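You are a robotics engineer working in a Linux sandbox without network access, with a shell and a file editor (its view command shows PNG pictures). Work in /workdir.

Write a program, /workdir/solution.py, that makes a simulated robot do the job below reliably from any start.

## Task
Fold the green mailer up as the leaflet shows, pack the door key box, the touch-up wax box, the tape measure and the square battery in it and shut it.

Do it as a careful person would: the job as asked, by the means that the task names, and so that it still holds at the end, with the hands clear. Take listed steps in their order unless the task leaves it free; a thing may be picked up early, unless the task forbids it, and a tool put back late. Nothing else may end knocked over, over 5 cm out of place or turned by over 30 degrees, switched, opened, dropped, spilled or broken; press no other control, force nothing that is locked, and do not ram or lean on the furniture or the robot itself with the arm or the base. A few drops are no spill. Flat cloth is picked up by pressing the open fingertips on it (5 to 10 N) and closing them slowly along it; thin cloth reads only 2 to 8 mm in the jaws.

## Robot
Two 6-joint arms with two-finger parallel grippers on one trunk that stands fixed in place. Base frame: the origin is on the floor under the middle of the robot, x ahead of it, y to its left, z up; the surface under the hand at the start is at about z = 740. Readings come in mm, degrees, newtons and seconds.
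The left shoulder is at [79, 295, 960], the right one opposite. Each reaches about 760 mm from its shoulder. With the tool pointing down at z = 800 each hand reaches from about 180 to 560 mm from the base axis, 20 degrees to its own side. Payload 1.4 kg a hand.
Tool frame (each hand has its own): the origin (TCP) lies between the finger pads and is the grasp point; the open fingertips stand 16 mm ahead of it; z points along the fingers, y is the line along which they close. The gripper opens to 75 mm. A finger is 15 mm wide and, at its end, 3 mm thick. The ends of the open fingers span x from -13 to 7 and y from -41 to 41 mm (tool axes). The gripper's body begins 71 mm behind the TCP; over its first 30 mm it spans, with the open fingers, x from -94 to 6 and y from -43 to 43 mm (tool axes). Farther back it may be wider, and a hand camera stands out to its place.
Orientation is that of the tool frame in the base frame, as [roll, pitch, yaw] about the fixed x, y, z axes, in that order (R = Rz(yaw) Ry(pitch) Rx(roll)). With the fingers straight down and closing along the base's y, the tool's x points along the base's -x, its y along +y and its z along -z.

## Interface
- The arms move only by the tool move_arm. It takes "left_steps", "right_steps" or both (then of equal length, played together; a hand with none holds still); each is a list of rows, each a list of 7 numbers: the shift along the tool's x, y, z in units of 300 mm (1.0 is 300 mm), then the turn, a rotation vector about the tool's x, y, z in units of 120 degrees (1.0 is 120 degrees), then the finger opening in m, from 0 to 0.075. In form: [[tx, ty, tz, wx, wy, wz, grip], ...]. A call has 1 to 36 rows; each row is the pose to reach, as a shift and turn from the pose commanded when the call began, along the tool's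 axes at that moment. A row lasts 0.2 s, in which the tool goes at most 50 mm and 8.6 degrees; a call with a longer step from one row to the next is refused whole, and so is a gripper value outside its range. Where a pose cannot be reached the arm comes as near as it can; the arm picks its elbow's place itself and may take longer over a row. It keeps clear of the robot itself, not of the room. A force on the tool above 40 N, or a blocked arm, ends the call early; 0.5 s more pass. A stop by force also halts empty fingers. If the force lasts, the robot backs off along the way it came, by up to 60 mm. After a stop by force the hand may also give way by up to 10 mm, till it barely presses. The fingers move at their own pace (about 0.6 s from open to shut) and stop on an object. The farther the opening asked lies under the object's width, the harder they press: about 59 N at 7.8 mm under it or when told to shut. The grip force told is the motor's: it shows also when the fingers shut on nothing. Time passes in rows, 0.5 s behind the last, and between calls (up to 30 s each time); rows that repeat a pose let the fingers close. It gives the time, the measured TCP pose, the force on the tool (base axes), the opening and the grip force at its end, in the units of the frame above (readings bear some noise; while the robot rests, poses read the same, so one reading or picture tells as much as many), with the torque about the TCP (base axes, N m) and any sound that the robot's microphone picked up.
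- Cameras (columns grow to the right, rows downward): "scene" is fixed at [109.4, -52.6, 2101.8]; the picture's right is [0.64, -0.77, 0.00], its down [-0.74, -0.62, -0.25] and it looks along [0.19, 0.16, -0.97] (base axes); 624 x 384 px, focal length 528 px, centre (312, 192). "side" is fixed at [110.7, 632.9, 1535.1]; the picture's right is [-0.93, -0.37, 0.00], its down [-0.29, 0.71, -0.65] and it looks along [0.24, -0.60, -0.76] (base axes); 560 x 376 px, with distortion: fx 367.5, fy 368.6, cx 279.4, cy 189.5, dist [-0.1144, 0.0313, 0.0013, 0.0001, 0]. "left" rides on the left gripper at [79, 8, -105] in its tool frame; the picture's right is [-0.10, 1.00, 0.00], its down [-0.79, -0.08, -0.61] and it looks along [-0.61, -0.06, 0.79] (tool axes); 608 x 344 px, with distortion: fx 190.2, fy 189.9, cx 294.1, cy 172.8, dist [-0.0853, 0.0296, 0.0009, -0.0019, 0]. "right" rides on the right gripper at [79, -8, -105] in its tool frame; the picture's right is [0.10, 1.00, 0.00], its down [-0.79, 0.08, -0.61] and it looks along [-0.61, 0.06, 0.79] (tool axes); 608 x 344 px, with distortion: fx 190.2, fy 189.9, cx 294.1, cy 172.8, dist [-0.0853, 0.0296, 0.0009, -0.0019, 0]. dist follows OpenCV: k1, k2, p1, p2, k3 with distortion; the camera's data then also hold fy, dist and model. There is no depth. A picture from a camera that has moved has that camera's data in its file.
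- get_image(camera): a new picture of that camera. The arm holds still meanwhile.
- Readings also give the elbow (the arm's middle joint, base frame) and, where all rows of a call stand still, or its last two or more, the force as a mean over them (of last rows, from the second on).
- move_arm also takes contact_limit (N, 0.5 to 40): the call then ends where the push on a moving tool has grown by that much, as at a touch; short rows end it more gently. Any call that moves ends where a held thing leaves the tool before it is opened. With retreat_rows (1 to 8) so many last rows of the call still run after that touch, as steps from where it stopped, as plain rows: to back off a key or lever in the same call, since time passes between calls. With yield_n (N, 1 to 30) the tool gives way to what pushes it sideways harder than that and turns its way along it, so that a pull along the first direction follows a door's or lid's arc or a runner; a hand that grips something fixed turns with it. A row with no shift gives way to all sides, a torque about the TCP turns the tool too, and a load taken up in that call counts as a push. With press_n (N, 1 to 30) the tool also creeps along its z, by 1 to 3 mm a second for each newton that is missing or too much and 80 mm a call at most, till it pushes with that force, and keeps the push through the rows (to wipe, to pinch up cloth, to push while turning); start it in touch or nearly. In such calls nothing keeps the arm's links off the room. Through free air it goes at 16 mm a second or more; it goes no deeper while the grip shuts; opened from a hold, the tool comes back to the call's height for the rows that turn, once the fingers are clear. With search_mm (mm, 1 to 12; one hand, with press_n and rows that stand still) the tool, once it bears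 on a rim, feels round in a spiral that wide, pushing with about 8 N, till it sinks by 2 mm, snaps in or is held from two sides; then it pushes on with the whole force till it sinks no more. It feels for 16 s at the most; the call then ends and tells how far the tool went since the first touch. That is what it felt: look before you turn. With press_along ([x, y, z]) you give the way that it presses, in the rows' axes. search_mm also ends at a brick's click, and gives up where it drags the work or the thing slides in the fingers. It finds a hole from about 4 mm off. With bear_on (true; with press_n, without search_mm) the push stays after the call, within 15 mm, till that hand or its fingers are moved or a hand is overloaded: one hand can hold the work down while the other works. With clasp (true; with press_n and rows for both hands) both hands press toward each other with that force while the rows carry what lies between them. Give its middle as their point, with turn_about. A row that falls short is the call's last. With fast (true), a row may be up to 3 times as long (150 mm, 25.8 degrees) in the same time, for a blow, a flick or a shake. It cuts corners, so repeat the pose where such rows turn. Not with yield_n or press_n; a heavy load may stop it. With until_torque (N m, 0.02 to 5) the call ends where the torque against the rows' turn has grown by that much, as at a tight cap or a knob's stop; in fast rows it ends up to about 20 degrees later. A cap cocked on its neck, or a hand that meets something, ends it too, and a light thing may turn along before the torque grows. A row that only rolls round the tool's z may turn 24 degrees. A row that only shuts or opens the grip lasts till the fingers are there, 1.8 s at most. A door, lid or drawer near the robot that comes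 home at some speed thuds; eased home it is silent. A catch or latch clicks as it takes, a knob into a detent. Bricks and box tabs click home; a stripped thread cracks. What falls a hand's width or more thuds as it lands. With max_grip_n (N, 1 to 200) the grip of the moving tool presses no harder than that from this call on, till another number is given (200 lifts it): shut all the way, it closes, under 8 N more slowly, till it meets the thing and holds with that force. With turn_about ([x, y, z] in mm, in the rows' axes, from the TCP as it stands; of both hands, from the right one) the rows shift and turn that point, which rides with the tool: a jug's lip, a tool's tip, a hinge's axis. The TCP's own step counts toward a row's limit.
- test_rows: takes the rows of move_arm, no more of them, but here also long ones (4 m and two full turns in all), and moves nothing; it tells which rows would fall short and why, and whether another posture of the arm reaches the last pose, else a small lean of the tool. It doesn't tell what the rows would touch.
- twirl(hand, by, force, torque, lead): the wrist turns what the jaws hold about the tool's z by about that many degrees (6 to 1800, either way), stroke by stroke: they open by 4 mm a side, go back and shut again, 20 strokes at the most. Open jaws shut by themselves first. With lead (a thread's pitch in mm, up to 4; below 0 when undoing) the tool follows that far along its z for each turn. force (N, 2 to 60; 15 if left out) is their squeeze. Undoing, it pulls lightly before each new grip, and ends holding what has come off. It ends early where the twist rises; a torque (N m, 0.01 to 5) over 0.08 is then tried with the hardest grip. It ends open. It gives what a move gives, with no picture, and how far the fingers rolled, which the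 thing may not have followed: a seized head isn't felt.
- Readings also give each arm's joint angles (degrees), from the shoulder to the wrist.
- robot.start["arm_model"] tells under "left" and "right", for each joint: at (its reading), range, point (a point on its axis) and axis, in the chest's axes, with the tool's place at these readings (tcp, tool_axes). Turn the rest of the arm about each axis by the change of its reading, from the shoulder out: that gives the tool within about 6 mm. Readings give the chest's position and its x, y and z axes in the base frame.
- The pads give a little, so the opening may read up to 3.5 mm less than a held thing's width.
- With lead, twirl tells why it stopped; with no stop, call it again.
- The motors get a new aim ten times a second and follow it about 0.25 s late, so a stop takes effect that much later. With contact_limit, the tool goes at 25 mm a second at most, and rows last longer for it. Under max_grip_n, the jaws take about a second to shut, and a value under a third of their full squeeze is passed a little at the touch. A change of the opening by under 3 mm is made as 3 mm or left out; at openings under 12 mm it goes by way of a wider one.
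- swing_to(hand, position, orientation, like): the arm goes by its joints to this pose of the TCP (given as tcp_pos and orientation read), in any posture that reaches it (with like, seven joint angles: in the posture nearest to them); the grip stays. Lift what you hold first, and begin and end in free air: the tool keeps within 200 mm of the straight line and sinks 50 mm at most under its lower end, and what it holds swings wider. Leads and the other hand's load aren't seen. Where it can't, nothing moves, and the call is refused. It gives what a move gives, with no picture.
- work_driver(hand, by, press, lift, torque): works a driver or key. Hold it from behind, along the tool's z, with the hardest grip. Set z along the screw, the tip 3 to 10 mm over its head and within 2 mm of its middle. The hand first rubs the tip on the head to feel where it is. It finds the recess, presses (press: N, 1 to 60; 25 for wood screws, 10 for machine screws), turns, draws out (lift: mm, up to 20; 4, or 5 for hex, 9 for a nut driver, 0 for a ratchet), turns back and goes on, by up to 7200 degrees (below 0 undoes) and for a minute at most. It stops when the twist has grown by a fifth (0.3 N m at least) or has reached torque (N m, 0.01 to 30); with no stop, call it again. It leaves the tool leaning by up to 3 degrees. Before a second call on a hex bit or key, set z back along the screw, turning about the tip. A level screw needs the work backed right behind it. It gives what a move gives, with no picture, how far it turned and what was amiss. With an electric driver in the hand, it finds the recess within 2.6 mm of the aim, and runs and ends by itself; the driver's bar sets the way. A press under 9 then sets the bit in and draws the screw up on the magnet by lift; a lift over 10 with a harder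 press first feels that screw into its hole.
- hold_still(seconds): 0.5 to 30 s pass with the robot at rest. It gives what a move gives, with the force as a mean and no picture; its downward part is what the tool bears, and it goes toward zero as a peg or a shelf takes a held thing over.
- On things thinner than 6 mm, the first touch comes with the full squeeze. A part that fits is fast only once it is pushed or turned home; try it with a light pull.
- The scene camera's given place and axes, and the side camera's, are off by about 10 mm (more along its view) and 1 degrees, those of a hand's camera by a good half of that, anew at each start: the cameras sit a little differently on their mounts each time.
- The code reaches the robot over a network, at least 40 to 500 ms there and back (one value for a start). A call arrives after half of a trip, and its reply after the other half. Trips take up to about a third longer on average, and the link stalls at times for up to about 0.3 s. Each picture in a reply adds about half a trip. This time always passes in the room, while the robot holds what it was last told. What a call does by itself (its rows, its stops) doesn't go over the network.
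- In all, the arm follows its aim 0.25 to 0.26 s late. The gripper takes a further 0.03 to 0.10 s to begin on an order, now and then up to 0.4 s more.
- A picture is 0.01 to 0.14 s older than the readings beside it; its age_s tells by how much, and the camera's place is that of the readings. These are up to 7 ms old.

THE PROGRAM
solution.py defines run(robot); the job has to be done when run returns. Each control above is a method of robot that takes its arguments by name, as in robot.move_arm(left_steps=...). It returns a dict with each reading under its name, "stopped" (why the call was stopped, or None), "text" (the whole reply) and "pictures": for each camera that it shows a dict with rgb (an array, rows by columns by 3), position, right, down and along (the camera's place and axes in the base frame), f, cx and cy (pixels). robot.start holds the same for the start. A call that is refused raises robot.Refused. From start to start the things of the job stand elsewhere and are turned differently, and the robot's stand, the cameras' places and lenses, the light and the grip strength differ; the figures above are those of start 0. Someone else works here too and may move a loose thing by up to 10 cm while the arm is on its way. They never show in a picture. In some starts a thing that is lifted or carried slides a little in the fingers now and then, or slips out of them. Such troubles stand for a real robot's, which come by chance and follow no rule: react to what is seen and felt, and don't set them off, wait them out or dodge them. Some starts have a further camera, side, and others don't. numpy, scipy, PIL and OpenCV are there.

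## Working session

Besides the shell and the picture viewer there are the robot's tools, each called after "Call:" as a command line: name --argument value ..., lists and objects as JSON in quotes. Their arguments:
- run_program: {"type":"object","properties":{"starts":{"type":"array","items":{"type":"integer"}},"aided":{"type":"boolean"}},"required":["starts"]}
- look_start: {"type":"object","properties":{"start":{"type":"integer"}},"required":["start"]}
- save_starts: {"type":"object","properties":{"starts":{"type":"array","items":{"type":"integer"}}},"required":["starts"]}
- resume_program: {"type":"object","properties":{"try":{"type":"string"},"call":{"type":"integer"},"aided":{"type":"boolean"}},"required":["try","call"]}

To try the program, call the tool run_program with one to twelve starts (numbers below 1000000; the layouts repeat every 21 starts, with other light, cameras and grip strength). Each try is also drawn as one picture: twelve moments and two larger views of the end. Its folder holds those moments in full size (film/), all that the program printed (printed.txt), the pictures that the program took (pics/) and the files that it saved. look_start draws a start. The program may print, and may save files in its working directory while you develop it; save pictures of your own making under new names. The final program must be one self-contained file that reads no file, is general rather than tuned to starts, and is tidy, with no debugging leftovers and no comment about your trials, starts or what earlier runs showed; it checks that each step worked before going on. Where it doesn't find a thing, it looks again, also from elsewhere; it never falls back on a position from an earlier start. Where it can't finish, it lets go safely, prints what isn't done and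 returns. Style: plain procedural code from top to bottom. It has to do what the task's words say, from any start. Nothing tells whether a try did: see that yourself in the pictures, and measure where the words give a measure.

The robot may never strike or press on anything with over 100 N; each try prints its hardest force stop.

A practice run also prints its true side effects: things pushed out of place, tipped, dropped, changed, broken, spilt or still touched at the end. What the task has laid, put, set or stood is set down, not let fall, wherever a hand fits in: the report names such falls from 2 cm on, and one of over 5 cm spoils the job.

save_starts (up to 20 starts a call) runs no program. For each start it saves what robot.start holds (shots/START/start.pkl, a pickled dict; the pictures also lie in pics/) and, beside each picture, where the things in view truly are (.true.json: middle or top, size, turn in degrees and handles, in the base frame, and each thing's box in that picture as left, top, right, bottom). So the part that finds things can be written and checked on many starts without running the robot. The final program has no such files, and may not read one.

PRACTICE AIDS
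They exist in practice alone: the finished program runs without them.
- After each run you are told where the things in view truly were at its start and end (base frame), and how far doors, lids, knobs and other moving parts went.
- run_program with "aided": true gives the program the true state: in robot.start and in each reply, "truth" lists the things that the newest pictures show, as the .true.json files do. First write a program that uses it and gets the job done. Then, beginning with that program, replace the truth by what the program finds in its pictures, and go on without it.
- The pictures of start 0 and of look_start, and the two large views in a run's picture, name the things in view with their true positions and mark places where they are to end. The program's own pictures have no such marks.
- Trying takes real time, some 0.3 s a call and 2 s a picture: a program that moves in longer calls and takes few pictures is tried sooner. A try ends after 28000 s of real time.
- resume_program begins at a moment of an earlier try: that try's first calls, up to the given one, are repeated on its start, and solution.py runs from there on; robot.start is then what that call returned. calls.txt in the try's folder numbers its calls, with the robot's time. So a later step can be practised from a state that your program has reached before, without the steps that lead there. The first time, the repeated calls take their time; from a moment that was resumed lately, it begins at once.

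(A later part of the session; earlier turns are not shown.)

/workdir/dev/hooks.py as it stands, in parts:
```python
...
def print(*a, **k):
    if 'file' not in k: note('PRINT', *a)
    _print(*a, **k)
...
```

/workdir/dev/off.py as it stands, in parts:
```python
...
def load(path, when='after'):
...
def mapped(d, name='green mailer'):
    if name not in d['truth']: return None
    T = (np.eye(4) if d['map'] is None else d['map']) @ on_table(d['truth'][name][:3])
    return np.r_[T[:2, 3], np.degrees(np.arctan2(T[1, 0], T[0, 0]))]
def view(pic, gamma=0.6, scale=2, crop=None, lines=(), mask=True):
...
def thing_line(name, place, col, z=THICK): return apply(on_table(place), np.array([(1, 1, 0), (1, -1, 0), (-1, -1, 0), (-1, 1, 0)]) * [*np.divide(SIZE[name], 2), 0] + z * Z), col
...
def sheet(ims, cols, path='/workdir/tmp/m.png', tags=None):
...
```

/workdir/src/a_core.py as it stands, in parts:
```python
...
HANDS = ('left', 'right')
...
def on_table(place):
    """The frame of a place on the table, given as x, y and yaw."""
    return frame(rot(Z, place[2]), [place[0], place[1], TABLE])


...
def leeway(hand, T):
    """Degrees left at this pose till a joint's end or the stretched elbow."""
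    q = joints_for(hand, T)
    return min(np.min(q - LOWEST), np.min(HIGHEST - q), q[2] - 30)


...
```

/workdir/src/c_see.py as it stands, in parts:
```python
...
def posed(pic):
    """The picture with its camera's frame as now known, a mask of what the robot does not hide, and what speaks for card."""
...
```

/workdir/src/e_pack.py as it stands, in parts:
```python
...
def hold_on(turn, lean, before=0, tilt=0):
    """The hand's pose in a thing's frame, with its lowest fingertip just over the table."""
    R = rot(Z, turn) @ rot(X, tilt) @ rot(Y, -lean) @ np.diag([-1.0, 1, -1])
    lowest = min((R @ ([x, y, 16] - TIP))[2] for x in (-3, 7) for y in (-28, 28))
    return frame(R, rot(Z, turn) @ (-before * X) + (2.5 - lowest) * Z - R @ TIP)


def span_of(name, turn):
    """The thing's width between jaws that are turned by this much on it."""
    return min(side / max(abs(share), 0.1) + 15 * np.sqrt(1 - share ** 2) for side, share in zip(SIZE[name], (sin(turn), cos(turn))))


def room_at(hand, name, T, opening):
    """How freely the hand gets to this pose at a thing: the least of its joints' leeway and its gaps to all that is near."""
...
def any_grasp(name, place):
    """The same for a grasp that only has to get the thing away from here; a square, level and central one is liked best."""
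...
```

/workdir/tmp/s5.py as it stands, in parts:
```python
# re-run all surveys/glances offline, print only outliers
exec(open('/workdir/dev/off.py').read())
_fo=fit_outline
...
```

```bash
cd /workdir; cat src/e_pack.py src/f_run.py
```

```text
# ---------------------------------------------------------------- moving the things

# Each thing's place in the mailer (u, v), the turn of the jaws on it, how far before its middle it is gripped,
# and the hand's lean toward the robot and tilt toward the right.
PACKING = {'door key box': (-48, 4, 0, 0, 29, 12), 'touch-up wax box': (-4, 4, 0, 0, 29, 0),
           'tape measure': (46, 20, 0, 7, 34, -12), 'square battery': (44, -22, 90, -3, 22, -12)}


def corners_of(name, place):
    return apply(on_table(place), np.array([(a, b, 1) for a in (-1, 0, 1) for b in (-1, 0, 1)]) * [*np.divide(SIZE[name], 2), THICK / 2])


def hold_on(turn, lean, before=0, tilt=0):
    """The hand's pose in a thing's frame, with its lowest fingertip just over the table."""
    R = rot(Z, turn) @ rot(X, tilt) @ rot(Y, -lean) @ np.diag([-1.0, 1, -1])
    lowest = min((R @ ([x, y, 16] - TIP))[2] for x in (-3, 7) for y in (-28, 28))
    return frame(R, rot(Z, turn) @ (-before * X) + (2.5 - lowest) * Z - R @ TIP)


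def span_of(name, turn):
    """The thing's width between jaws that are turned by this much on it."""
    return min(side / max(abs(share), 0.1) + 15 * np.sqrt(1 - share ** 2) for side, share in zip(SIZE[name], (sin(turn), cos(turn))))


def room_at(hand, name, T, opening):
    """How freely the hand gets to this pose at a thing: the least of its joints' leeway and its gaps to all that is near."""
    room = min(leeway(hand, T), leeway(hand, shifted(T, 45 * Z)))
    if room < 0:
        return room
    centres, radii = (part[len(BALLS) - 21:] for part in bulk(hand, T, opening))
    x, _, z = centres.T
    robot = np.hypot(np.maximum(x - 171, 0), np.maximum(np.maximum(z - 864, 779 - z - 45), 0)) - radii
    leaflet = max(555, apply(T, TIP)[0] + 45) + 0.5 * (z - TABLE) - x - radii
    near = np.vstack([corners_of(thing, place) for thing, place in S['things'].items() if thing != name]
                     + [folded(on_table(S['place']), S['folds'], RIM_POINT)])
    near = np.vstack([near[near[:, 2] > TABLE + 6], np.zeros(3)])
    return min(room, robot.min(), leaflet.min(), (np.linalg.norm(centres[:, None] - near, axis=2) - radii[:, None]).min())


def packing_grasp(name, place):
    """The room, the hand, the jaws' turn and the hold of the best grasp that can take the thing from here into the mailer."""
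    _, _, first, before, lean, _ = PACKING[name]
    hand = HANDS[int(place[1] < 0)]
    grasps = [(turn, hold_on(turn, lean, before)) for turn in range(first, 360, 90 if len(set(SIZE[name])) == 1 else 180)]
    return max(((room_at(hand, name, on_table(place) @ hold, span_of(name, turn) + 24), hand, turn, hold) for turn, hold in grasps),
               key=lambda grasp: grasp[0])


def any_grasp(name, place):
    """The same for a grasp that only has to get the thing away from here; a square, level and central one is liked best."""
    grasps = []
    for before in (0, -12, 12):
        for hand, square, skew, lean, tilt in product(HANDS, range(0, 360, 90), (0, -15, 15, -30, 30), (24, 12, 33, 0, -15, -30), (0, -12, 12)):
            span, hold = span_of(name, square + skew), hold_on(square + skew, lean, before, tilt)
            if span < 56:
                room = room_at(hand, name, on_table(place) @ hold, span + 24)
                oddness = abs(skew) / 6 + abs(tilt) / 3 + abs(before) / 4 + abs(lean - 20) / 40 + 4 * (side_of(hand) * place[1] < 0)
                grasps.append((min(room, 14) - oddness - 50 * (room < 2), room, hand, square + skew, hold))
        best = max(grasps, key=lambda grasp: grasp[0])[1:]
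        if best[0] > 6:
            break
    return best


def expect_held(hand, name):
    expect(width(hand) > min(SIZE[name]) - 6, f'the {name} slipped out of the fingers')


def pick_up(name, plan):
    """Look at the thing from just above it and grip it as the plan says. Gives the hand and its hold."""
    for _ in range(3):
        place = S['things'][name]
        room, hand, turn, hold = plan(name, place)
        expect(room > 1, f'the {name} is out of reach')
        stand_back(other(hand))
        move(hand, *by_joints(hand, shifted(on_table(place) @ hold, 60 * Z)), grip=75, step=42, turn=7.5, rest=1)
        clearness, found = spot_thing(posed(photo(hand)), name, place)
        expect(clearness > 0.6, f'the {name} is no longer where it was')
        period = 90 if len(set(SIZE[name])) == 1 else 180
        found[2] = place[2] + (found[2] - place[2] + period / 2) % period - period / 2
        S['things'][name] = found
        if np.linalg.norm(found - place) < 15:
            break
    T, span = on_table(found) @ hold, span_of(name, turn)
    move(hand, shifted(T, 26 * Z), grip=min(75, span + 24), step=15)
    move(hand, T, step=6, rest=1)
    move(hand, grip=0, max_grip_n=25, rest=3)
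    expect(min(SIZE[name]) - 6 < width(hand) < span + 9, f'the fingers missed the {name}')
    S['carrying'] = hand
    move(hand, shifted(T, 28 * Z), step=10)
    expect_held(hand, name)
    return hand, hold


def carry(hand, T):
    """Take the thing in the hand to this pose without letting it sink on the way."""
    path = by_joints(hand, T)
    heights = np.linspace(apply(S['goal'][hand], TIP)[2], apply(T, TIP)[2], len(path) + 1)[1:]
    move(hand, *[shifted(P, (height - apply(P, TIP)[2]) * Z) for P, height in zip(path, heights)], step=30, turn=6)


def put_down(hand, name, T, gap):
    """Set the thing down with the hand at this pose, open the jaws by the gap and lift the hand off."""
    move(hand, shifted(T, 20 * Z), step=12)
    move(hand, T, step=5, rest=1)
    expect_held(hand, name)
    S['carrying'] = None
    move(hand, grip=min(75, width(hand) + gap), rest=2)
    move(hand, shifted(T, 25 * Z), step=8, max_grip_n=200)
    move(hand, shifted(T, 80 * Z))


def is_aside(name):
    place = S['things'][name]
    return np.abs(corners_of(name, place)[:, 1]).min() > 303


def put_aside(name):
    """Put the thing down clear of the work, turned so that it can be taken from there into the mailer."""
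    hand, hold = pick_up(name, any_grasp)

    def liking(place):
        others = [np.linalg.norm(place[:2] - p[:2]) - 85 for thing, p in S['things'].items() if thing != name]
        clear = np.abs(corners_of(name, place)[:, 1]).min() - 308
        room = min(room_at(hand, name, on_table(place) @ hold, width(hand) + 14), packing_grasp(name, place)[0], clear, *others)
        return min(room, 18) - abs(place[0] - S['things'][name][0]) / 100

    place = max((np.array([x, 348 * side_of(hand), yaw], float) for x in range(350, 511, 20) for yaw in range(0, 360, 30)), key=liking)
    carry(hand, shifted(on_table(place) @ hold, 28 * Z))
    put_down(hand, name, on_table(place) @ hold, 14)


def is_near(goal, distance, turn):
    return np.linalg.norm(S['place'][:2] - goal[:2]) < distance and abs(wrapped(S['place'][2] - goal[2])) < turn


def place_in_box(name):
    return apply(inv(on_table(S['place'])), [*S['things'][name][:2], TABLE])[:2]


def is_packed(name):
    return np.all(np.abs(place_in_box(name)) < [70, 44])


def pack(name):
    """Lift the thing over the side wall and set it on the mailer's floor, or on what has come to lie in its place."""
    u, v, _, before, lean, tilt = PACKING[name]
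    hand, _ = pick_up(name, packing_grasp)
    taken = any(np.all(np.abs(spot - [u, v]) < 22) for spot in S['packed'])
    floor = CARD + THICK * taken + 0.4 * abs(tilt) * width(hand) / 44

    def holding_at(u, v, z):
        return on_table(S['place']) @ frame(rot(Z, 90) @ rot(X, tilt), [u, v, z]) @ hold_on(0, lean, before)

    out, near = -side_of(hand), min(v, -6)
    carry(hand, holding_at(280 * out, near, 30))
    expect_held(hand, name)
    survey()
    expect(is_near(WORK, 60, 15), 'the mailer has been moved')
    move(hand, holding_at(170 * out, near, 30), holding_at(160 * out, near, 72), holding_at(u, near, 72), holding_at(u, v, floor + 55), step=20)
    put_down(hand, name, holding_at(u, v, floor), 8)
    move(hand, holding_at(170 * out, near, 115))


# ---------------------------------------------------------------- the job

def let_go():
    """Set down what is carried, open the fingers and draw both hands back the way they point."""
    if S['carrying'] and width(S['carrying']) > 15:
        T = where(S['carrying'])
        try:
            move(S['carrying'], shifted(T, (TABLE + 8 - apply(T, TIP)[2]) * Z), step=5, contact_limit=10)
        except RuntimeError:
            pass
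    S['holder'] = S['carrying'] = None
    for hand in HANDS:
        T = where(hand)
        if apply(T, TIP)[2] < TABLE + 200:
            move(hand, T, grip=min(75, width(hand) + 16 * (width(hand) > 1)), rest=3, max_grip_n=200)
            move(hand, shifted(T, 10 * Z - 30 * T[:3, 2]), shifted(T, 50 * Z - 80 * T[:3, 2]), step=10)


def attempt(what, step, done, changed=(), things=(), tries=3):
    """Do the step till the pictures show it done; changed names the folds and things those things that it may move."""
    for _ in range(tries):
        if done():
            break
        before = dict(S['folds'])
        try:
            step()
        except RuntimeError as trouble:
            print(f'Trouble with {what}: {trouble}.')
            S['folds'] = before
            let_go()
        survey(*changed)
        if things:
            find_things(*things)
    expect(done(), f'{what} failed')


def hold(hand, wall=88):
    """Have this hand, or none, hold the mailer by its front wall."""
    if S['holder'] not in (None, hand):
        release_front()
        survey()
    if S['holder'] != hand:
        take_front(hand, wall)
        survey()


def leave_at_work():
    """Let the mailer stand free at the working place."""
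    if not is_near(WORK, 30, 8):
        hold('right', 90)
    hold(None)


def front_hand():
    """The hand on the front wall's side of the blank when it lies crosswise."""
    return HANDS[int(cos(S['place'][2]) > 0)]


def measure_up():
    for _ in range(3):
        try:
            calibrate()
            break
        except RuntimeError as trouble:
            print(f'Trouble with measuring the mailer: {trouble}.')
    expect('scene' in S, 'measuring the mailer failed')
    survey()


def clear_table():
    find_things(*SIZE)
    for name in sorted(SIZE, key=lambda name: -abs(S['things'][name][1])):
        attempt(f'putting the {name} aside', lambda: put_aside(name), lambda: is_aside(name), things=[name], tries=4)


def raise_long_walls():
    hand, walls = front_hand(), ['base', 'back', 'front']
    limit = max(580, apply(on_table(S['place']), RIM_POINT)[:, 0].max())
    goal = np.array([379, 40 * side_of(hand), 90 + 90 * side_of(hand)], float)  # just between the robot and the leaflet

    def lowest_wall():
        return min(S['folds']['front'], S['folds']['back'])

    attempt('laying the mailer crosswise', lambda: drag_blank(goal, limit), lambda: is_near(goal, 30, 11), tries=7)
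    attempt("lifting the front wall's edge", lambda: lift_front_edge(hand), lambda: S['folds']['front'] > 11, ['front'], tries=5)
    attempt('creasing the front and back walls', lambda: crease_long_walls(hand, goal), lambda: lowest_wall() > 18, walls)
    attempt('raising the front and back walls', lambda: overfold_long_walls(hand), lambda: lowest_wall() > 68, walls)
    attempt('turning the mailer', lambda: turn_mailer(other(hand)), lambda: is_near(WORK, 70, 20), ['back', 'front'])


def turn_ears_in(hand):
    def open_ears():
        return [wall for wall in ('back', 'front') if S['folds'][f'{hand} {wall} ear'] < 55]

    def fold():
        hold(other(hand), 83)
        for wall in open_ears():
            fold_ear(hand, wall)

    attempt(f'turning the {hand} ears in', fold, lambda: not open_ears(), ['back', f'{hand} back ear', f'{hand} front ear'])


def close_side(hand):
    def standing():
        return S['folds'][hand + ' outer'] > 80 and S['folds'][hand + ' top'] + S['folds'][hand + ' inner'] > 160

    def roll():
        leaning = S['folds'][other(hand) + ' outer'] < 45
        S['clicks'] = 0
        travel(hand, from_side(hand, 200, -5, 110, 50), grip=0)
        if leaning:
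            right_back_wall(hand)
        if S['folds'][hand + ' outer'] < 30:
            get_under_flap(hand)
        crease_wall_top(hand)
        if leaning:
            right_back_wall(hand)
        roll_side_wall(hand)

    def fold():
        hold(other(hand))
        if standing():
            travel(hand, from_side(hand, 100, -15, 100, 10, 25), grip=30)
            move(hand, from_side(hand, 85, -5, 60, 0, 25))
        else:
            roll()
        seat_side_wall(hand)
        if S['clicks'] >= 2:
            press_side_wall(hand)

    S['clicks'], parts = 0, [hand + ' outer', hand + ' top', hand + ' inner']
    attempt(f'closing the {hand} side wall', fold, lambda: standing() and S['clicks'] >= 2, ['back', *parts])
    S['folds'].update(dict.fromkeys(['front', 'back', hand + ' front ear', hand + ' back ear', *parts], 90))


def pack_things():
    def fetch():
        leave_at_work()
        (pack if packing_grasp(name, S['things'][name])[0] > 4 else put_aside)(name)

    hold(None)
    find_things(*SIZE)
    for name in PACKING:
        attempt(f'packing the {name}', fetch, lambda: is_packed(name), things=[name], tries=5)
        S['packed'].append(place_in_box(name))
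        del S['things'][name]


def close_lid():
    def tuck():
        hold('right', 90)
        crease_tuck('left')

    def wing():
        hold(other(hand), 90)
        fold_wing(hand)

    def shut():
        leave_at_work()
        shut_lid('right')

    attempt('folding the tuck flap', tuck, lambda: S['folds']['tuck'] > 38, ['lid', 'tuck'])
    for hand in HANDS:
        attempt(f'folding the {hand} wing', wing, lambda: S['folds'][hand + ' wing'] > 78, ['lid', hand + ' wing'])
    attempt('shutting the lid', shut, lambda: S['folds']['lid'] > 83, ['lid', 'tuck'])


def run(robot):
    S.clear()
    S.update(robot=robot, reply=robot.start, error=dict.fromkeys(HANDS, np.zeros(len(ERROR_SIGMA))), mount={}, astray=set(),
             folds=dict.fromkeys(FOLDS, 0.0), things={}, packed=[], holder=None, carrying=None, clicks=0)
    S['command'], S['goal'] = ({hand: reading(hand) for hand in HANDS} for _ in range(2))
    S['grip'] = {hand: min(75.0, width(hand)) for hand in HANDS}
    try:
        measure_up()
        clear_table()
        raise_long_walls()
        for hand in HANDS:
            turn_ears_in(hand)
        for hand in HANDS[::-1]:
            close_side(hand)
        pack_things()
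        close_lid()
        print('The mailer is folded, packed and shut.')
    except (RuntimeError, robot.Refused) as trouble:
        print(f'Not done: {trouble}. The mailer is not packed and shut.')
        try:
            let_go()
            stand_back(*HANDS)
        except (RuntimeError, robot.Refused) as trouble:
            print(f'The hands are not clear: {trouble}.')
```

```bash
cd /workdir; cat dev/hooks.py dev/build.py dev/lg.sh; cat dev/chk.py; cat tmp/c1.py; cat dev/off.py
```

```text
# ================================================================ dev hooks
import pickle, copy, base64, zlib, inspect, time, traceback
np.set_printoptions(precision=1, suppress=True, linewidth=220)
DEV = {'n': 0, 'skip': None, 'ck': {}, 'shots': 0, 'truth': {}, 'depth': 0}
TRUTH_NAME = {'front wall': 'front', 'back wall': 'back', 'lid': 'lid', 'tuck flap': 'tuck'}
for _s in HANDS:
    TRUTH_NAME.update({_s + ' front ear': _s + ' front ear', _s + ' back ear': _s + ' back ear', _s + ' lid wing': _s + ' wing',
                       _s + ' outer wall': _s + ' outer', _s + ' wall top': _s + ' top', _s + ' inner wall': _s + ' inner'})
def note(*a):
    with open('log.txt', 'a') as f: print(*a, file=f)
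def short(n): return 'Tip' if n == 'base' else ''.join(w[0] for w in n.split()).upper() if ' ' in n else n[0].upper() + n[1]
class Counter:
    def __init__(s, robot): s.robot, s.start, s.Refused = robot, robot.start, robot.Refused
    def __getattr__(s, name):
        def f(**k):
            DEV['n'] += 1
            r = getattr(s.robot, name)(**k)
            take_truth(r)
            return r
        return f
def take_truth(r):
    if 'truth' not in r: return
    DEV['raw'] = r['truth']; DEV['fresh'] = set()
    for t in r['truth']:
        n = t['name']
        if n == 'green mailer' or n in SIZE: DEV['truth'][n] = np.array([*t['centre'][:2], t['yaw'], t['centre'][2], t.get('tilt', 0)]); DEV['fresh'].add(n)
        if n == 'green mailer': DEV['truth']['base'] = t.get('tilt', 0); DEV['fresh'].add('base')
        elif 'now' in t and n[13:] in TRUTH_NAME: DEV['truth'][TRUTH_NAME[n[13:]]] = t['now']; DEV['fresh'].add(TRUTH_NAME[n[13:]])
def mapped(name='green mailer'):
    if name not in DEV['truth']: return None
    T = DEV.get('map', np.eye(4)) @ on_table(DEV['truth'][name][:3])
    return np.r_[T[:2, 3], np.degrees(np.arctan2(T[1, 0], T[0, 0]))]
def ints(v): return '(' + ','.join('%d' % round(x) for x in v) + ')'
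def truth_line():
    if 'green mailer' not in DEV['truth']: return ''
    b = DEV['truth']['green mailer']
    return 'box%s%s ' % (ints(mapped()), '^%d/%d' % (b[3] - 741, b[4]) if b[3] > 743 or b[4] > 2 else '') + ' '.join('%s=%.0f' % (short(n), DEV['truth'][n]) for n in FOLDS[1:] if n in DEV['fresh'] and abs(DEV['truth'][n]) > 2.5)
_play = play
def play(paths, grips, **options):
    DEV['depth'] += 1
    try: _play(paths, grips, **options)
    finally:
        DEV['depth'] -= 1
        r = S['reply']; f = sys._getframe(1)
        while f.f_code.co_name in ('play', 'drive', 'move', 'travel', '<listcomp>', '<dictcomp>'): f = f.f_back
        if r['stopped'] or 'short by' in r['text'] or not DEV['depth'] and f.f_code.co_name not in ('find_command',):
            B = on_table(S['place']) if 'place' in S else np.eye(4)
            note('  %d t%.0f %s:%d' % (DEV['n'], r['clock'], f.f_code.co_name, f.f_lineno - f.f_code.co_firstlineno),
                 *['%s%s w%.0f%s F%s' % (h[0], ints(apply(inv(B) @ where(h), TIP)), width(h), '/%.0f' % r[h + '_grasp_force'] if 2 < r[h + '_grasp_force'] < 30 else '', ints(np.array(r[h + '_ft_force']) @ B[:3, :3])) for h in HANDS if h in paths or f.f_code.co_name in ('overfold_long_walls', 'bend_over')], truth_line(),
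                 *['STOP ' + r['stopped'][:90]] * 1 if r['stopped'] else [], *re.findall(r'heard[^\n]*', r['text'])[:1],
                 *['SHORT ' + x[:110] for x in re.findall(r'row \d+: ([^)]*short[^)]*)', r['text'].replace(' (1 is at the shoulder)', ''))[:1]])
import sys
def light_state(): return copy.deepcopy({k: v for k, v in S.items() if k not in ('robot', 'reply', 'pictures')})
_photo = photo
def photo(camera):
    pic = _photo(camera)
    DEV.setdefault('photos', []).append(dict({k: v for k, v in pic.items() if k != 'green'}, rgb=pic['rgb'].astype(np.uint8)))
    return pic
def dump(kind, **more):
    DEV['shots'] += 1
    pickle.dump(dict(more, kind=kind, n=DEV['n'], pics=DEV.get('photos', []), truth=copy.deepcopy(DEV['truth']), fresh=set(DEV.get('fresh', ())), map=DEV.get('map'), after=light_state()), open('%s_%04d.pkl' % (kind, DEV['n']), 'wb'))
    DEV['photos'] = []
_calibrate = calibrate
def calibrate():
    t0 = time.process_time()
    try: _calibrate()
    finally: dump('cal')
    if 'green mailer' in DEV['truth']: DEV['map'] = on_table(S['place']) @ inv(on_table(DEV['truth']['green mailer'][:3]))
    note('CAL', S['place'], DEV['truth'].get('green mailer'), S['error'], 'cpu %.0f' % (time.process_time() - t0))
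_survey = survey
def survey(*changed, **k):
    if DEV['skip']: return
    before, t0 = light_state(), time.process_time(); DEV['photos'] = []
    try: _survey(*changed, **k)
    except RuntimeError as e:
        note('SURVEY FAILED', e)
        if not OVERRIDE: raise
    finally: dump('survey', before=before, changed=changed)
    tr = DEV['truth']
    note('SURVEY', DEV['n'], ints(S['place']), 'err', wrapped(S['place'] - mapped()) if tr else '', ' '.join('%s=%.0f%s' % (short(n), S['folds'][n], '/%.0f' % tr[n] if n in DEV.get('fresh', ()) else '') for n in FOLDS if max(abs(S['folds'][n]), abs(tr.get(n, 0))) > 4), 'cpu %.1f' % (time.process_time() - t0))
    if OVERRIDE and tr:
        if np.abs(wrapped(S['place'] - mapped())).max() > 5: S['place'] = mapped(); note('OVERRIDE place')
        for n in FOLDS:
            if n in DEV['fresh'] and abs(S['folds'][n] - tr[n]) > 12: S['folds'][n] = tr[n]; note('OVERRIDE', n)
_glance = glance
def glance(*changed):
    before = light_state(); DEV['photos'] = []
    try: _glance(*changed)
    finally:
        dump('glance', before=before, changed=changed); tr = DEV['truth']
        note('GLANCE', DEV['n'], ints(S['place']), 'err', wrapped(S['place'] - mapped()) if tr else '', ' '.join('%s=%.0f/%.0f' % (short(n), S['folds'][n], tr.get(n, 0)) for n in changed))
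_find_things = find_things
def find_things(*names):
    if DEV['skip']: return
    try: _find_things(*names)
    except RuntimeError as e:
        note('FIND FAILED', e)
        if not OVERRIDE: raise
    finally:
        if DEV.get('photos'): dump('find', names=names)
    for n in names:
        p, t = S['things'].get(n), mapped(n)
        note('THING', n, p, 'true', t, DEV['truth'][n][3:] if t is not None else '', 'in box', place_in_box(n) if p is not None else '')
        if OVERRIDE and t is not None and (p is None or np.linalg.norm(p[:2] - t[:2]) > 12): S['things'][n] = t; note('OVERRIDE', n)
_spot = spot_thing
def spot_thing(pic, name, near=None):
    c, p = _spot(pic, name, near)
    if near is not None:
        note('   SPOT', name, '%.1f' % c, p, 'true', mapped(name)); dump('spot', name=name, near=near)
    return c, p
_hold, _measure_up, _attempt = hold, measure_up, attempt
def hold(*a):
    if not DEV['skip']: _hold(*a)
def measure_up():
    if 'SAVED' in globals():
        DEV['skip'], DEV['n'], st, DEV['map'], DEV['truth'] = pickle.loads(zlib.decompress(base64.b64decode(SAVED)))
        st['folds'].setdefault('base', 0.0); S.update(st); take_truth(S['reply']); DEV['saved'] = copy.deepcopy(st); S['things'].update({n: np.zeros(3) for n in SIZE if n not in S['things']})
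    else: _measure_up()
def attempt(what, *a, **k):
    if DEV['skip']:
        if what != DEV['skip']: return
        DEV['skip'] = None; S.update(DEV['saved'])
        S['pictures'] = [posed(photo(c)) for c in ('scene', *[h for h in HANDS if h != S['holder']])]
    else:
        DEV['ck'][what] = (what, DEV['n'], light_state(), DEV.get('map'), copy.deepcopy(DEV['truth'])); pickle.dump(DEV['ck'], open('ckpt.pkl', 'wb'))
    note('ATTEMPT', what, 'call', DEV['n'], 't%.0f' % S['reply']['clock'])
    if STOP and what.startswith(STOP): raise KeyboardInterrupt
    _attempt(what, *a, **k)
_print = print
def print(*a, **k):
    if 'file' not in k: note('PRINT', *a)
    _print(*a, **k)
_run = run
def run(robot):
    take_truth(robot.start)
    try: _run(Counter(robot))
    except KeyboardInterrupt: note('STOPPED')
    except Exception: note(traceback.format_exc()); raise
    note('END t%.0f calls %d' % (S['reply']['clock'], DEV['n']))
_in_place = expect_in_place
def expect_in_place():
    DEV['photos'] = []
    try: _in_place()
    finally: dump('check')
_drive = drive
def drive(paths, grips=None, step=25.0, turn=5.0, rest=0, **options):
    f = sys._getframe(1)
    while f.f_code.co_name in ('move', 'travel'): f = f.f_back
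    n = max(map(len, paths.values()))
    if f.f_code.co_name in SPLIT and step < 10 and n > 3:
        for k in range(0, n, 2): _drive({h: p[k:k + 2] for h, p in paths.items()}, grips, step, turn, rest * (k + 2 >= n), **options)
    else: _drive(paths, grips, step, turn, rest, **options)
# python3 dev/build.py [dev] [override] [stop=TEXT] [run=045_start11 at=TEXT] [extra=file]
import sys, pickle, base64, zlib, glob, py_compile
opt = dict((a.split('=', 1) + [1])[:2] for a in sys.argv[1:])
src = '\n\n\n'.join(open('/workdir/src/%s.py' % f).read().strip('\n') for f in 'a_core b_model c_see c_things d_fold e_pack f_run'.split()) + '\n'
if 'extra' in opt: src += open(opt['extra']).read()
if opt:
    src += '\nOVERRIDE, STOP, SPLIT = %r, %r, %r\n' % ('override' in opt, opt.get('stop'), opt.get('split', '').split(',')) + open('/workdir/dev/hooks.py').read()
if 'run' in opt:
    d = glob.glob('/workdir/runs/%s*' % opt['run'])[0]
    ck = pickle.load(open(d + '/ckpt.pkl', 'rb'))
    st = [v for k, v in ck.items() if opt['at'] in k][0]
    src += '\nSAVED = %r\n' % base64.b64encode(zlib.compress(pickle.dumps(st)))
    print('resume', d.split('/')[-1], 'call', st[1], st[0])
open('/workdir/solution.py', 'w').write(src)
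py_compile.compile('/workdir/solution.py', doraise=True)
print(len(src.splitlines()), 'lines')
#!/bin/bash
# lg.sh run [from-regex] [to-regex]: compact log
sed -n "/${2:-.}/,/${3:-^END}/p" /workdir/runs/$1*/log.txt | grep -v "stand_back\|find_things:\|calibrate:" | sed -E 's/ (Fr|Ba|[RL](FE|BE|O|T|I))=(8[89]|9[012])( |$)/ /g; s/ (Fr|Ba|[RL](FE|BE|O|T|I))=(8[89]|9[012])( |$)/ /g; s/^  //' | cut -c1-${W:-190}
# offline checker: fake robot that follows the goal poses
import sys, inspect
for f in SRC.split(): exec(open('/workdir/src/%s.py' % f).read())
from scipy.spatial import cKDTree
np.set_printoptions(precision=0, suppress=True, linewidth=200)
_o = {}
for f in 'base cam model vis dbg act clear view'.split(): exec(open('/workdir/dev/%s.py' % f).read(), _o)
short = _o['short']
LEAF = [((646, 148), (546, -260)), ((578, 420), (578, -260))]; SKIP = ()
def leaf_gap(P):
    g = 1e9
    for a, b in LEAF:
        a, b = np.array(a, float), np.array(b, float); t = unit(np.r_[b - a, 0]); n = np.cross(Z, t); up = cos(28) * Z + sin(28) * n; m = np.cross(up, t)
        q = P - np.r_[a, 740]; s, h, d = q @ t, q @ up, q @ (cos(28) * n - sin(28) * Z)
        e = np.hypot(np.maximum(0, np.maximum(-s, s - np.linalg.norm(b - a))), np.maximum(0, h - 300))
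        g = min(g, np.where(e > 0, np.hypot(e, d), -d).min())
    return g
NEAR = 12; ROWS = []; QUIET = False; ITEMS_AT = []
def audit(tag, transit, seq):
    worst = {}
    def low(k, v): worst[k] = min(worst.get(k, 1e9), v)
    F = panel_frames(S['folds']); box = on_table(S['place'])
    for st, moving in seq:
        parts = {h: _o['hand_parts'](h, *st[h]) for h in HANDS}
        allp = {h: np.vstack(list(parts[h].values())) for h in HANDS}
        low('pair', cKDTree(allp['left'][::3]).query(allp['right'][::3])[0].min())
        for h in moving:
            T, w = st[h]; q = joints_for(h, T); H = h[0].upper()
            m = np.r_[np.minimum(q - LOWEST, HIGHEST - q), q[2] - 30]; low(H + ' J%d' % m.argmin(), m.min())
            low(H + ' slab', _o['body_gap'](_o['spheres'](h, T, w)[0])); [low('%s %s~leaf' % (H, k), leaf_gap(P)) for k, P in parts[h].items()]
            if h == 'right':
                c, r = bulk(h, T, w); low('R wall', (c[:, 1] - r).min() + 450)
            for k, P in parts[h].items():
                if k[0] != 'f': low('%s %s~table' % (H, k), P[:, 2].min() - TABLE)
                out = P[(np.abs(P[:, 1]) > 310) & (P[:, 0] > 290)]
                if len(out): low('%s %s~item' % (H, k), out[:, 2].min() - TABLE - 17)
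                if transit:
                    for n in PANELS: low('%s %s~%s' % (H, k, short(n)), _o['panel_gap'](P[::2], box @ F[n], PANELS[n][3]))
    lim = lambda k: 15 if 'wall' in k else 8 if ' J' in k else 20 if k == 'pair' else 15 if 'slab' in k or 'leaf' in k else 6 if 'table' in k or 'item' in k else NEAR
    bad = ['%s %.0f' % kv for kv in worst.items() if kv[1] < lim(kv[0]) and not any(k in kv[0] for k in SKIP)]
    if bad and not QUIET: print('  ', tag, '(%d rows):' % len(seq), ', '.join(bad))
def drive(paths, grips=None, step=25.0, turn=5.0, rest=0, **options):
    rows = in_rows(S['goal'], paths, grips or {}, step, turn); n = len(list(rows.values())[0])
    S['time'] = S.get('time', 0) + 0.2 * (n + rest) + 1.0
    st = [f for f in inspect.stack()[1:5] if f.function not in ('move', 'travel', 'drive')][0]
    seq = [({h: rows[h][i] if h in rows else (S['goal'][h], S['grip'][h]) for h in HANDS}, list(rows)) for i in sorted(set(range(0, n, 2)) | {n - 1})]
    if not QUIET: audit('%s:%d' % (st.function, st.lineno), step >= 40 or st.function in ALWAYS, seq)
    for h in rows: S['goal'][h], S['grip'][h] = rows[h][-1]
ALWAYS = ()
def width(hand): return 70 if inspect.stack()[1].function == 'lift_front_edge' else 3
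def where(hand): return S['goal'][hand]
def expect_in_place(): pass
def survey(*a): pass
class Fake:
    def hold_still(s, **k): pass
S.update(robot=Fake(), goal={h: lookout(h) for h in HANDS}, grip=dict.fromkeys(HANDS, 75), astray=set(), clicks=0, folds=dict.fromkeys(FOLDS, 0.0), holder=None, carrying=None)
def show(tag=''):
    _o['SHOTS'].append((tag, panel_frames(S['folds']), on_table(S['place']), {h: _o['hand_parts'](h, S['goal'][h], S['grip'][h]) for h in HANDS}))
render = _o['render']

def one(tag, h, T, w=0, panels=True):
    print(tag, joints_for(h, T)); audit('     ', panels, [({h: (T, w), other(h): (S['goal'][other(h)], S['grip'][other(h)])}, [h])])
def glance(*a): S['folds']['tuck']=max(S['folds']['tuck'],80)

def fingertip(hand): return np.array([0, 0, 30.])
def expect(c, t): pass
SRC='a_core b_model d_fold'
exec(open('/workdir/dev/chk.py').read())
def st(f,*a):
    print(f.__name__,*a); f(*a)
def back(): stand_back(*[h for h in HANDS if h!=S['holder']])
S['place']=np.array([360,40,180.])
st(lift_front_edge,'left'); S['folds']['front']=16; st(crease_long_walls,'left',np.array([379,40,180.])); back(); st(overfold_long_walls,'left'); back(); st(turn_mailer,'right'); back()
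st(take_front,'right',83); st(fold_ear,'left','back'); st(fold_ear,'left','front'); back(); release_front(); back()
st(take_front,'left',83); st(fold_ear,'right','back'); st(fold_ear,'right','front'); back(); S['folds']['back']=68
travel('right',from_side('right',200,-5,110,50))
for f in right_back_wall,get_under_flap,crease_wall_top,right_back_wall,roll_side_wall,seat_side_wall,press_side_wall: st(f,'right')
back(); release_front(); back(); st(take_front,'right',90); travel('left',from_side('left',200,-5,110,50))
for f in get_under_flap,crease_wall_top,roll_side_wall,seat_side_wall,press_side_wall: st(f,'left')
back(); st(crease_tuck,'left'); back(); st(fold_wing,'left'); back(); release_front(); back(); st(take_front,'left',90); st(fold_wing,'right'); back(); release_front(); back(); st(shut_lid,'right'); back()
print(S['time'])
# offline helpers on hook pickles
import pickle, glob, sys, copy, time
for f in 'a_core b_model c_see c_things d_fold e_pack f_run'.split(): exec(open('/workdir/src/%s.py' % f).read())
np.set_printoptions(precision=1, suppress=True, linewidth=220)
def short(n): return 'Tip' if n == 'base' else ''.join(w[0] for w in n.split()).upper() if ' ' in n else n[0].upper() + n[1]
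def load(path, when='after'):
    d = pickle.load(open(path, 'rb')); S.clear(); S.update(copy.deepcopy(d.get(when) or d['after'])); S['folds'].setdefault('base', 0.0)
    for p in d['pics']:
        p['rgb'] = p['rgb'].astype(np.float32); p['green'] = green_share(p['rgb'])
    import os
    if 'scene' in S and 'other green' not in S:
        c = pickle.load(open(sorted(glob.glob(os.path.dirname(path) + '/cal_*'))[-1], 'rb')); p = c['pics'][-1]; p['rgb'] = p['rgb'].astype(np.float32); p['green'] = green_share(p['rgb'])
        S['other green'] = (cv2.blur(p['green'], (7, 7)) > 0.6) & (cv2.dilate(silhouette(p, S['scene'], c['after']['place'], {}), np.ones((15, 15))) == 0)
    return d
def mapped(d, name='green mailer'):
    if name not in d['truth']: return None
    T = (np.eye(4) if d['map'] is None else d['map']) @ on_table(d['truth'][name][:3])
    return np.r_[T[:2, 3], np.degrees(np.arctan2(T[1, 0], T[0, 0]))]
def view(pic, gamma=0.6, scale=2, crop=None, lines=(), mask=True):
    im = (255 * (pic['rgb'] / 255) ** gamma).astype(np.uint8)
    if mask and 'clear' in pic: im = (im * (0.65 + 0.35 * pic['clear'][..., None])).astype(np.uint8)
    im = cv2.resize(im, None, fx=scale, fy=scale, interpolation=cv2.INTER_CUBIC)
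    for pts, col in lines:
        cv2.polylines(im, [np.round(8 * ((project(pic, pic['camera'], pts)[0] + 0.5) * scale - 0.5)).astype(np.int32)], True, col, 1, cv2.LINE_AA, 3)
    if crop is not None:
        c, w, h = crop
        x, y = ((project(pic, pic['camera'], c)[0] + 0.5) * scale).astype(int)
        im = np.pad(im, ((2000, 2000), (2000, 2000), (0, 0)))[2000 + y - h // 2:2000 + y + h // 2, 2000 + x - w // 2:2000 + x + w // 2]
    return np.ascontiguousarray(im)
def thing_line(name, place, col, z=THICK): return apply(on_table(place), np.array([(1, 1, 0), (1, -1, 0), (-1, -1, 0), (-1, 1, 0)]) * [*np.divide(SIZE[name], 2), 0] + z * Z), col
def box_lines(place, folds, col=(255, 255, 0), only=None):
    F = panel_frames(folds)
    return [(apply(on_table(place) @ F[n], np.pad(np.array(PANELS[n][3], float), ((0, 0), (0, 1))) + CARD / 2 * Z), col) for n in PANELS if only is None or n in only]
def sheet(ims, cols, path='/workdir/tmp/m.png', tags=None):
    h, w = max(i.shape[0] for i in ims), max(i.shape[1] for i in ims)
    out = np.zeros((h * -(-len(ims) // cols), w * cols, 3), np.uint8)
    for k, im in enumerate(ims):
        im = im if im.ndim == 3 else np.repeat(np.clip(im * 255, 0, 255).astype(np.uint8)[..., None], 3, 2)
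        im = im.copy()
        if tags: cv2.putText(im, str(tags[k]), (3, 12), 0, 0.42, (255, 255, 255), 1, cv2.LINE_AA)
        out[k // cols * h:k // cols * h + im.shape[0], k % cols * w:k % cols * w + im.shape[1]] = im
    cv2.imwrite(path, out[..., ::-1])
```

```bash
cd /workdir; W=200 dev/lg.sh 049_start20 | head -120
```

```text
CAL [314.9  61.1  23. ] [321.  58.  23. 741.   0.] {'left': array([ 0.5, -0.7,  1.5,  0.2,  2.5, -0.6,  0.1, -0.6, -0.6, -0. ,  0.2, -0.3, -0.1,  0.2, -0.1, -0.1,  0. ]), 'right': array([ 0.6,  0.1,  
SURVEY 37 (315,61,23) err [ 0.4  0.1 -0. ]  cpu 1.0
THING door key box [451.7 370.   30.7] true [454.9 369.1  31. ] [748.   0.] in box [246.2 231. ]
THING touch-up wax box [220.7 424.3  54.4] true [ 223.9  427.1 -126. ] [748.   0.] in box [ 54.8 371.3]
THING tape measure [ 517.7 -135.7  -53.4] true [ 517.  -136.9 -144. ] [748.   0.] in box [ 109.3 -260.2]
THING square battery [ 181.7 -114.7   63.3] true [ 181. -114.   64.] [748.   0.] in box [-191.7 -109.6]
ATTEMPT putting the touch-up wax box aside call 42 t80
ATTEMPT putting the door key box aside call 42 t80
ATTEMPT putting the tape measure aside call 42 t80
43 t85 pick_up:7 r(109,-259,65) w75 F(-9,0,-1) box(315,61,23) 
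 SPOT tape measure 3.7 [ 517.  -132.3  -51.4] true [ 517.  -136.9 -144. ]
45 t88 pick_up:16 r(107,-258,32) w68 F(0,0,2) box(315,61,23) 
46 t90 pick_up:17 r(111,-257,8) w68 F(1,-1,2) box(315,61,23) 
47 t92 pick_up:18 r(111,-256,7) w44/20 F(-2,-1,4) box(315,61,23) 
48 t93 pick_up:21 r(106,-256,28) w44 F(-1,-1,-2) box(315,61,23) 
49 t95 carry:4 r(106,-257,31) w7 F(-1,0,0) box(315,61,23)  STOP stopped in row 1 (right hand): the held thing left the tool; the commanded pose is now the
PRINT Trouble with putting the tape measure aside: stopped in row 1 (right hand): the held thing left the tool; the commanded pose is now the measured one.
50 t97 let_go:12 r(105,-258,31) w23 F(0,0,0) box(315,61,23) 
51 t100 let_go:13 r(98,-226,149) w23 F(0,-1,-3) box(315,61,23) 
SURVEY 59 (315,61,23) err [ 0.2 -0.1 -0. ]  cpu 1.0
THING tape measure [ 509.  -131.7  -52.3] true [ 511.  -134.9 -141. ] [748.   0.] in box [ 103.1 -253.1]
62 t124 pick_up:7 r(103,-253,69) w75 F(-9,-1,0) box(315,61,23) 
 SPOT tape measure 3.8 [ 511.  -131.  -140.3] true [ 511.  -134.9 -141. ]
64 t126 pick_up:16 r(105,-253,35) w68 F(0,0,2) box(315,61,23) 
65 t128 pick_up:17 r(108,-253,10) w68 F(0,-1,3) box(315,61,23) 
66 t130 pick_up:18 r(104,-253,8) w43/23 F(-7,-1,2) box(315,61,23) 
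67 t132 pick_up:21 r(102,-253,31) w43/22 F(0,-2,-3) box(315,61,23) 
68 t137 carry:4 r(16,-453,30) w43/21 F(7,-4,-2) box(315,61,23) 
69 t138 put_down:2 r(16,-450,24) w43/21 F(2,-1,1) box(315,61,23) 
70 t140 put_down:3 r(23,-453,11) w43/22 F(0,0,3) box(315,61,23) 
71 t141 put_down:6 r(20,-455,10) w57 F(-1,1,3) box(315,61,23) 
72 t143 put_down:7 r(19,-451,29) w57 F(0,0,-4) box(315,61,23) 
73 t144 put_down:8 r(22,-455,87) w57 F(0,1,-4) box(315,61,23) 
SURVEY 77 (315,62,23) err [-0.1  0.4 -0. ]  cpu 1.1
THING tape measure [ 508.  -344.3  -93. ] true [ 513.1 -346.9  -91. ] [748.   0.] in box [  19.2 -449.1]
ATTEMPT putting the square battery aside call 77 t148
78 t156 pick_up:7 r(-180,-117,68) w75 F(1,-1,2) box(315,61,23) 
 SPOT square battery 6.8 [ 176.3 -116.3   63.3] true [ 181. -114.   64.]
80 t158 pick_up:16 r(-190,-118,36) w75 F(1,-1,1) box(315,61,23) 
81 t160 pick_up:17 r(-185,-117,8) w75 F(-3,-1,2) box(315,61,23) 
82 t162 pick_up:18 r(-184,-117,7) w47 F(-2,-1,1) box(315,61,23) 
83 t163 pick_up:21 r(-185,-117,35) w15 F(1,-1,-3) box(315,61,23) 
PRINT Trouble with putting the square battery aside: the square battery slipped out of the fingers.
84 t165 let_go:12 r(-185,-117,36) w31 F(-1,-1,-2) box(315,61,23) 
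85 t168 let_go:13 r(-150,-139,153) w31 F(1,2,-3) box(315,61,23) 
SURVEY 89 (315,61,23) err [-0.1  0.3 -0. ]  cpu 1.0
THING square battery [ 171.3 -120.    48.4] true [ 171. -119.   49.] [748.   0.] in box [-203.  -110.9]
PRINT Trouble with putting the square battery aside: the square battery is out of reach.
SURVEY 92 (315,61,23) err [ 0.   0.3 -0. ]  cpu 0.8
THING square battery [ 171.  -120.3   47.4] true [ 171. -119.   49.] [748.   0.] in box [-203.5 -111.1]
PRINT Trouble with putting the square battery aside: the square battery is out of reach.
SURVEY 95 (315,61,23) err [-0.2  0.3 -0. ]  cpu 0.9
THING square battery [ 171.  -120.3   47.4] true [ 171. -119.   49.] [748.   0.] in box [-203.3 -111.2]
PRINT Trouble with putting the square battery aside: the square battery is out of reach.
SURVEY 98 (315,61,23) err [-0.2  0.4 -0. ]  cpu 0.9
THING square battery [ 171.  -120.3   47.4] true [ 171. -119.   49.] [748.   0.] in box [-203.3 -111.2]
PRINT Not done: putting the square battery aside failed. The mailer is not packed and shut.
END t171 calls 98
```

```bash
cd /workdir; cat > tmp/g1.py <<'E'
exec(open('/workdir/dev/off.py').read())
d=load('/workdir/runs/049_start20/spot_0079.pkl') if glob.glob('/workdir/runs/049_start20/spot_0079.pkl') else None
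print(glob.glob('/workdir/runs/049_start20*/spot*'))
for pl in ([181.7,-114.7,63.3],[171.3,-120,48.4]):
    pl=np.array(pl); name='square battery'
    gs=[]
    for before in (0,-12,12):
        for hand, square, skew, lean, tilt in product(HANDS, range(0, 360, 90), (0, -15, 15, -30, 30), (24, 12, 33, 0, -15, -30), (0, -12, 12)):
            span, hold = span_of(name, square + skew), hold_on(square + skew, lean, before, tilt)
            if span<56:
                T=on_table(pl)@hold
                gs.append((room_at(hand,name,T,span+24),hand,square,skew,lean,tilt,before,span,leeway(hand,T)))
    gs.sort(key=lambda g:-g[0])
    for g in gs[:14]: print(['%.1f'%x if isinstance(x,float) else x for x in g])
    r=any_grasp(name,pl); print(r[:3], (on_table(pl)@r[3])[:3].round(2))
p=posed(d['pics'][0]); sheet([view(p,lines=[thing_line('square battery',mapped(d,'square battery'),(255,0,0))])],1)
E
python3 tmp/g1.py; ls runs/049_start20*/film | head -20; python3 - <<'E'
import json,glob
for s in range(21):
    t=json.load(open(glob.glob('/workdir/shots/%d/pics/*scene*.true.json'%s)[0]))
    t=t if isinstance(t,list) else t.get('things',t)
    print(s,[(x['name'][:6],[round(v) for v in x['centre'][:2]],round(x.get('yaw',0))) for x in t if x['name'] in('door key box','touch-up wax box','tape measure','square battery')])
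E
```

```text
['/workdir/runs/049_start20/spot_0044.pkl', '/workdir/runs/049_start20/spot_0063.pkl', '/workdir/runs/049_start20/spot_0079.pkl']
['11.6', 'right', 270, 15, -30, -12, -12, '53.6', '35.0']
['11.2', 'right', 270, 15, -30, 0, -12, '53.6', '45.4']
['11.2', 'right', 270, 15, -30, 12, -12, '53.6', '49.3']
['10.2', 'left', 270, 15, -15, -12, -12, '53.6', '38.5']
['10.2', 'right', 270, 15, -15, -12, -12, '53.6', '44.7']
['9.8', 'left', 270, 15, -30, -12, -12, '53.6', '15.6']
['9.7', 'right', 270, 15, -15, 12, -12, '53.6', '36.1']
['9.0', 'left', 270, 15, -15, 0, -12, '53.6', '21.3']
['9.0', 'right', 270, 15, -15, 0, -12, '53.6', '44.4']
['1.9', 'right', 270, 0, -30, -12, -12, '48.0', '41.4']
['1.0', 'right', 270, 0, -30, 0, -12, '48.0', '47.2']
['0.9', 'right', 270, 0, -30, 12, -12, '48.0', '39.5']
['0.6', 'left', 270, 0, -15, -12, -12, '48.0', '26.5']
['0.6', 'right', 270, 0, -15, -12, -12, '48.0', '48.4']
(np.float64(11.209937893143973), 'right', 285) [[  -0.8    0.2   -0.5  201.8]
 [   0.2    1.     0.1 -118.8]
 [   0.5    0.    -0.9  757.9]]
['-0.1', 'left', 90, 15, -30, -12, 0, '53.6', '-0.1']
['-0.1', 'right', 270, -15, 24, -12, 0, '53.6', '-0.1']
['-0.1', 'right', 0, 15, 33, 0, 12, '30.8', '-0.1']
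['-0.1', 'right', 0, -15, 33, 12, 0, '30.8', '-0.1']
['-0.2', 'left', 90, 15, -15, -12, -12, '53.6', '-0.2']
['-0.2', 'left', 0, 0, 0, 0, 0, '26.0', '-0.2']
['-0.3', 'left', 0, -15, 33, 0, -12, '30.8', '-0.3']
['-0.3', 'left', 0, 0, 12, 12, -12, '26.0', '-0.3']
['-0.5', 'right', 270, -15, 12, 12, 0, '53.6', '-0.5']
['-0.5', 'left', 0, -15, 24, -12, 12, '30.8', '-0.5']
['-0.6', 'left', 0, -15, 24, 12, 0, '30.8', '6.7']
['-0.6', 'right', 180, -30, -15, 0, 0, '37.5', '-0.6']
['-0.7', 'right', 270, 0, 33, 0, 0, '48.0', '-0.7']
['-0.8', 'left', 0, 0, 0, -12, -12, '26.0', '-0.8']
(np.float64(-0.6722798557629659), 'right', 270) [[  -0.6    0.7    0.4  167.1]
 [   0.6    0.8   -0.4 -116.2]
 [  -0.5    0.    -0.8  759.7]]
00_0s.png
01_17s.png
02_36s.png
03_51s.png
04_68s.png
05_85s.png
06_105s.png
07_124s.png
08_148s.png
09_156s.png
10_176s.png
11_186s.png
0 [('door k', [444, 371], -135), ('touch-', [242, 336], 58), ('tape m', [434, -235], 77), ('square', [466, -160], 101)]
1 [('door k', [317, 206], -113), ('touch-', [403, 155], 34), ('tape m', [398, -315], 16), ('square', [273, -340], -33)]
2 [('door k', [363, 311], 59), ('touch-', [527, 296], 35), ('tape m', [610, -193], 87), ('square', [387, -222], -152)]
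3 [('door k', [244, 436], 144), ('touch-', [446, 320], -113), ('tape m', [374, -161], 109), ('square', [350, -247], -177)]
4 [('door k', [375, 189], -17), ('touch-', [233, 178], 99), ('tape m', [520, -310], 112), ('square', [362, -402], 154)]
5 [('door k', [462, 392], -3), ('touch-', [582, 304], 98), ('tape m', [521, -241], -108), ('square', [354, -264], -130)]
6 [('door k', [261, 443], -162), ('touch-', [522, 284], 150), ('tape m', [242, -227], -148), ('square', [316, -196], 42)]
7 [('door k', [593, 325], 3), ('touch-', [627, 218], -138), ('tape m', [536, -238], 16), ('square', [443, -317], -90)]
8 [('door k', [371, 364], 38), ('touch-', [205, 171], 166), ('tape m', [334, -246], -125), ('square', [346, -352], 66)]
9 [('door k', [543, 412], -77), ('touch-', [569, 267], 32), ('tape m', [447, -402], 131), ('square', [380, -259], -107)]
10 [('door k', [394, 274], -7), ('touch-', [287, 257], -134), ('tape m', [425, -226], 115), ('square', [402, -461], 39)]
11 [('door k', [395, 387], 0), ('touch-', [521, 399], 165), ('tape m', [532, -152], 99), ('square', [340, -327], -6)]
12 [('door k', [422, 254], 26), ('touch-', [281, 152], 44), ('tape m', [342, -271], 27), ('square', [642, -276], -44)]
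13 [('door k', [590, 307], 7), ('touch-', [395, 419], -72), ('tape m', [575, -184], 52), ('square', [389, -312], 158)]
14 [('door k', [304, 406], 119), ('touch-', [393, 282], 103), ('tape m', [393, -274], 43), ('square', [248, -255], -36)]
15 [('door k', [387, 284], 113), ('touch-', [643, 134], -82), ('tape m', [571, -327], 122), ('square', [428, -313], -113)]
16 [('door k', [484, 395], 10), ('touch-', [351, 350], -82), ('tape m', [345, -231], -127), ('square', [559, -150], 26)]
17 [('door k', [343, 474], 165), ('touch-', [275, 203], -168), ('tape m', [331, -240], -97), ('square', [376, -145], 112)]
18 [('door k', [373, 310], 110), ('touch-', [575, 430], 70), ('tape m', [408, -279], 90), ('square', [654, -223], 89)]
19 [('door k', [458, 314], -109), ('touch-', [365, 317], -28), ('tape m', [425, -243], -143), ('square', [504, -155], -123)]
20 [('door k', [461, 366], 31), ('touch-', [230, 424], -126), ('tape m', [523, -140], -144), ('square', [187, -117], 64)]
```

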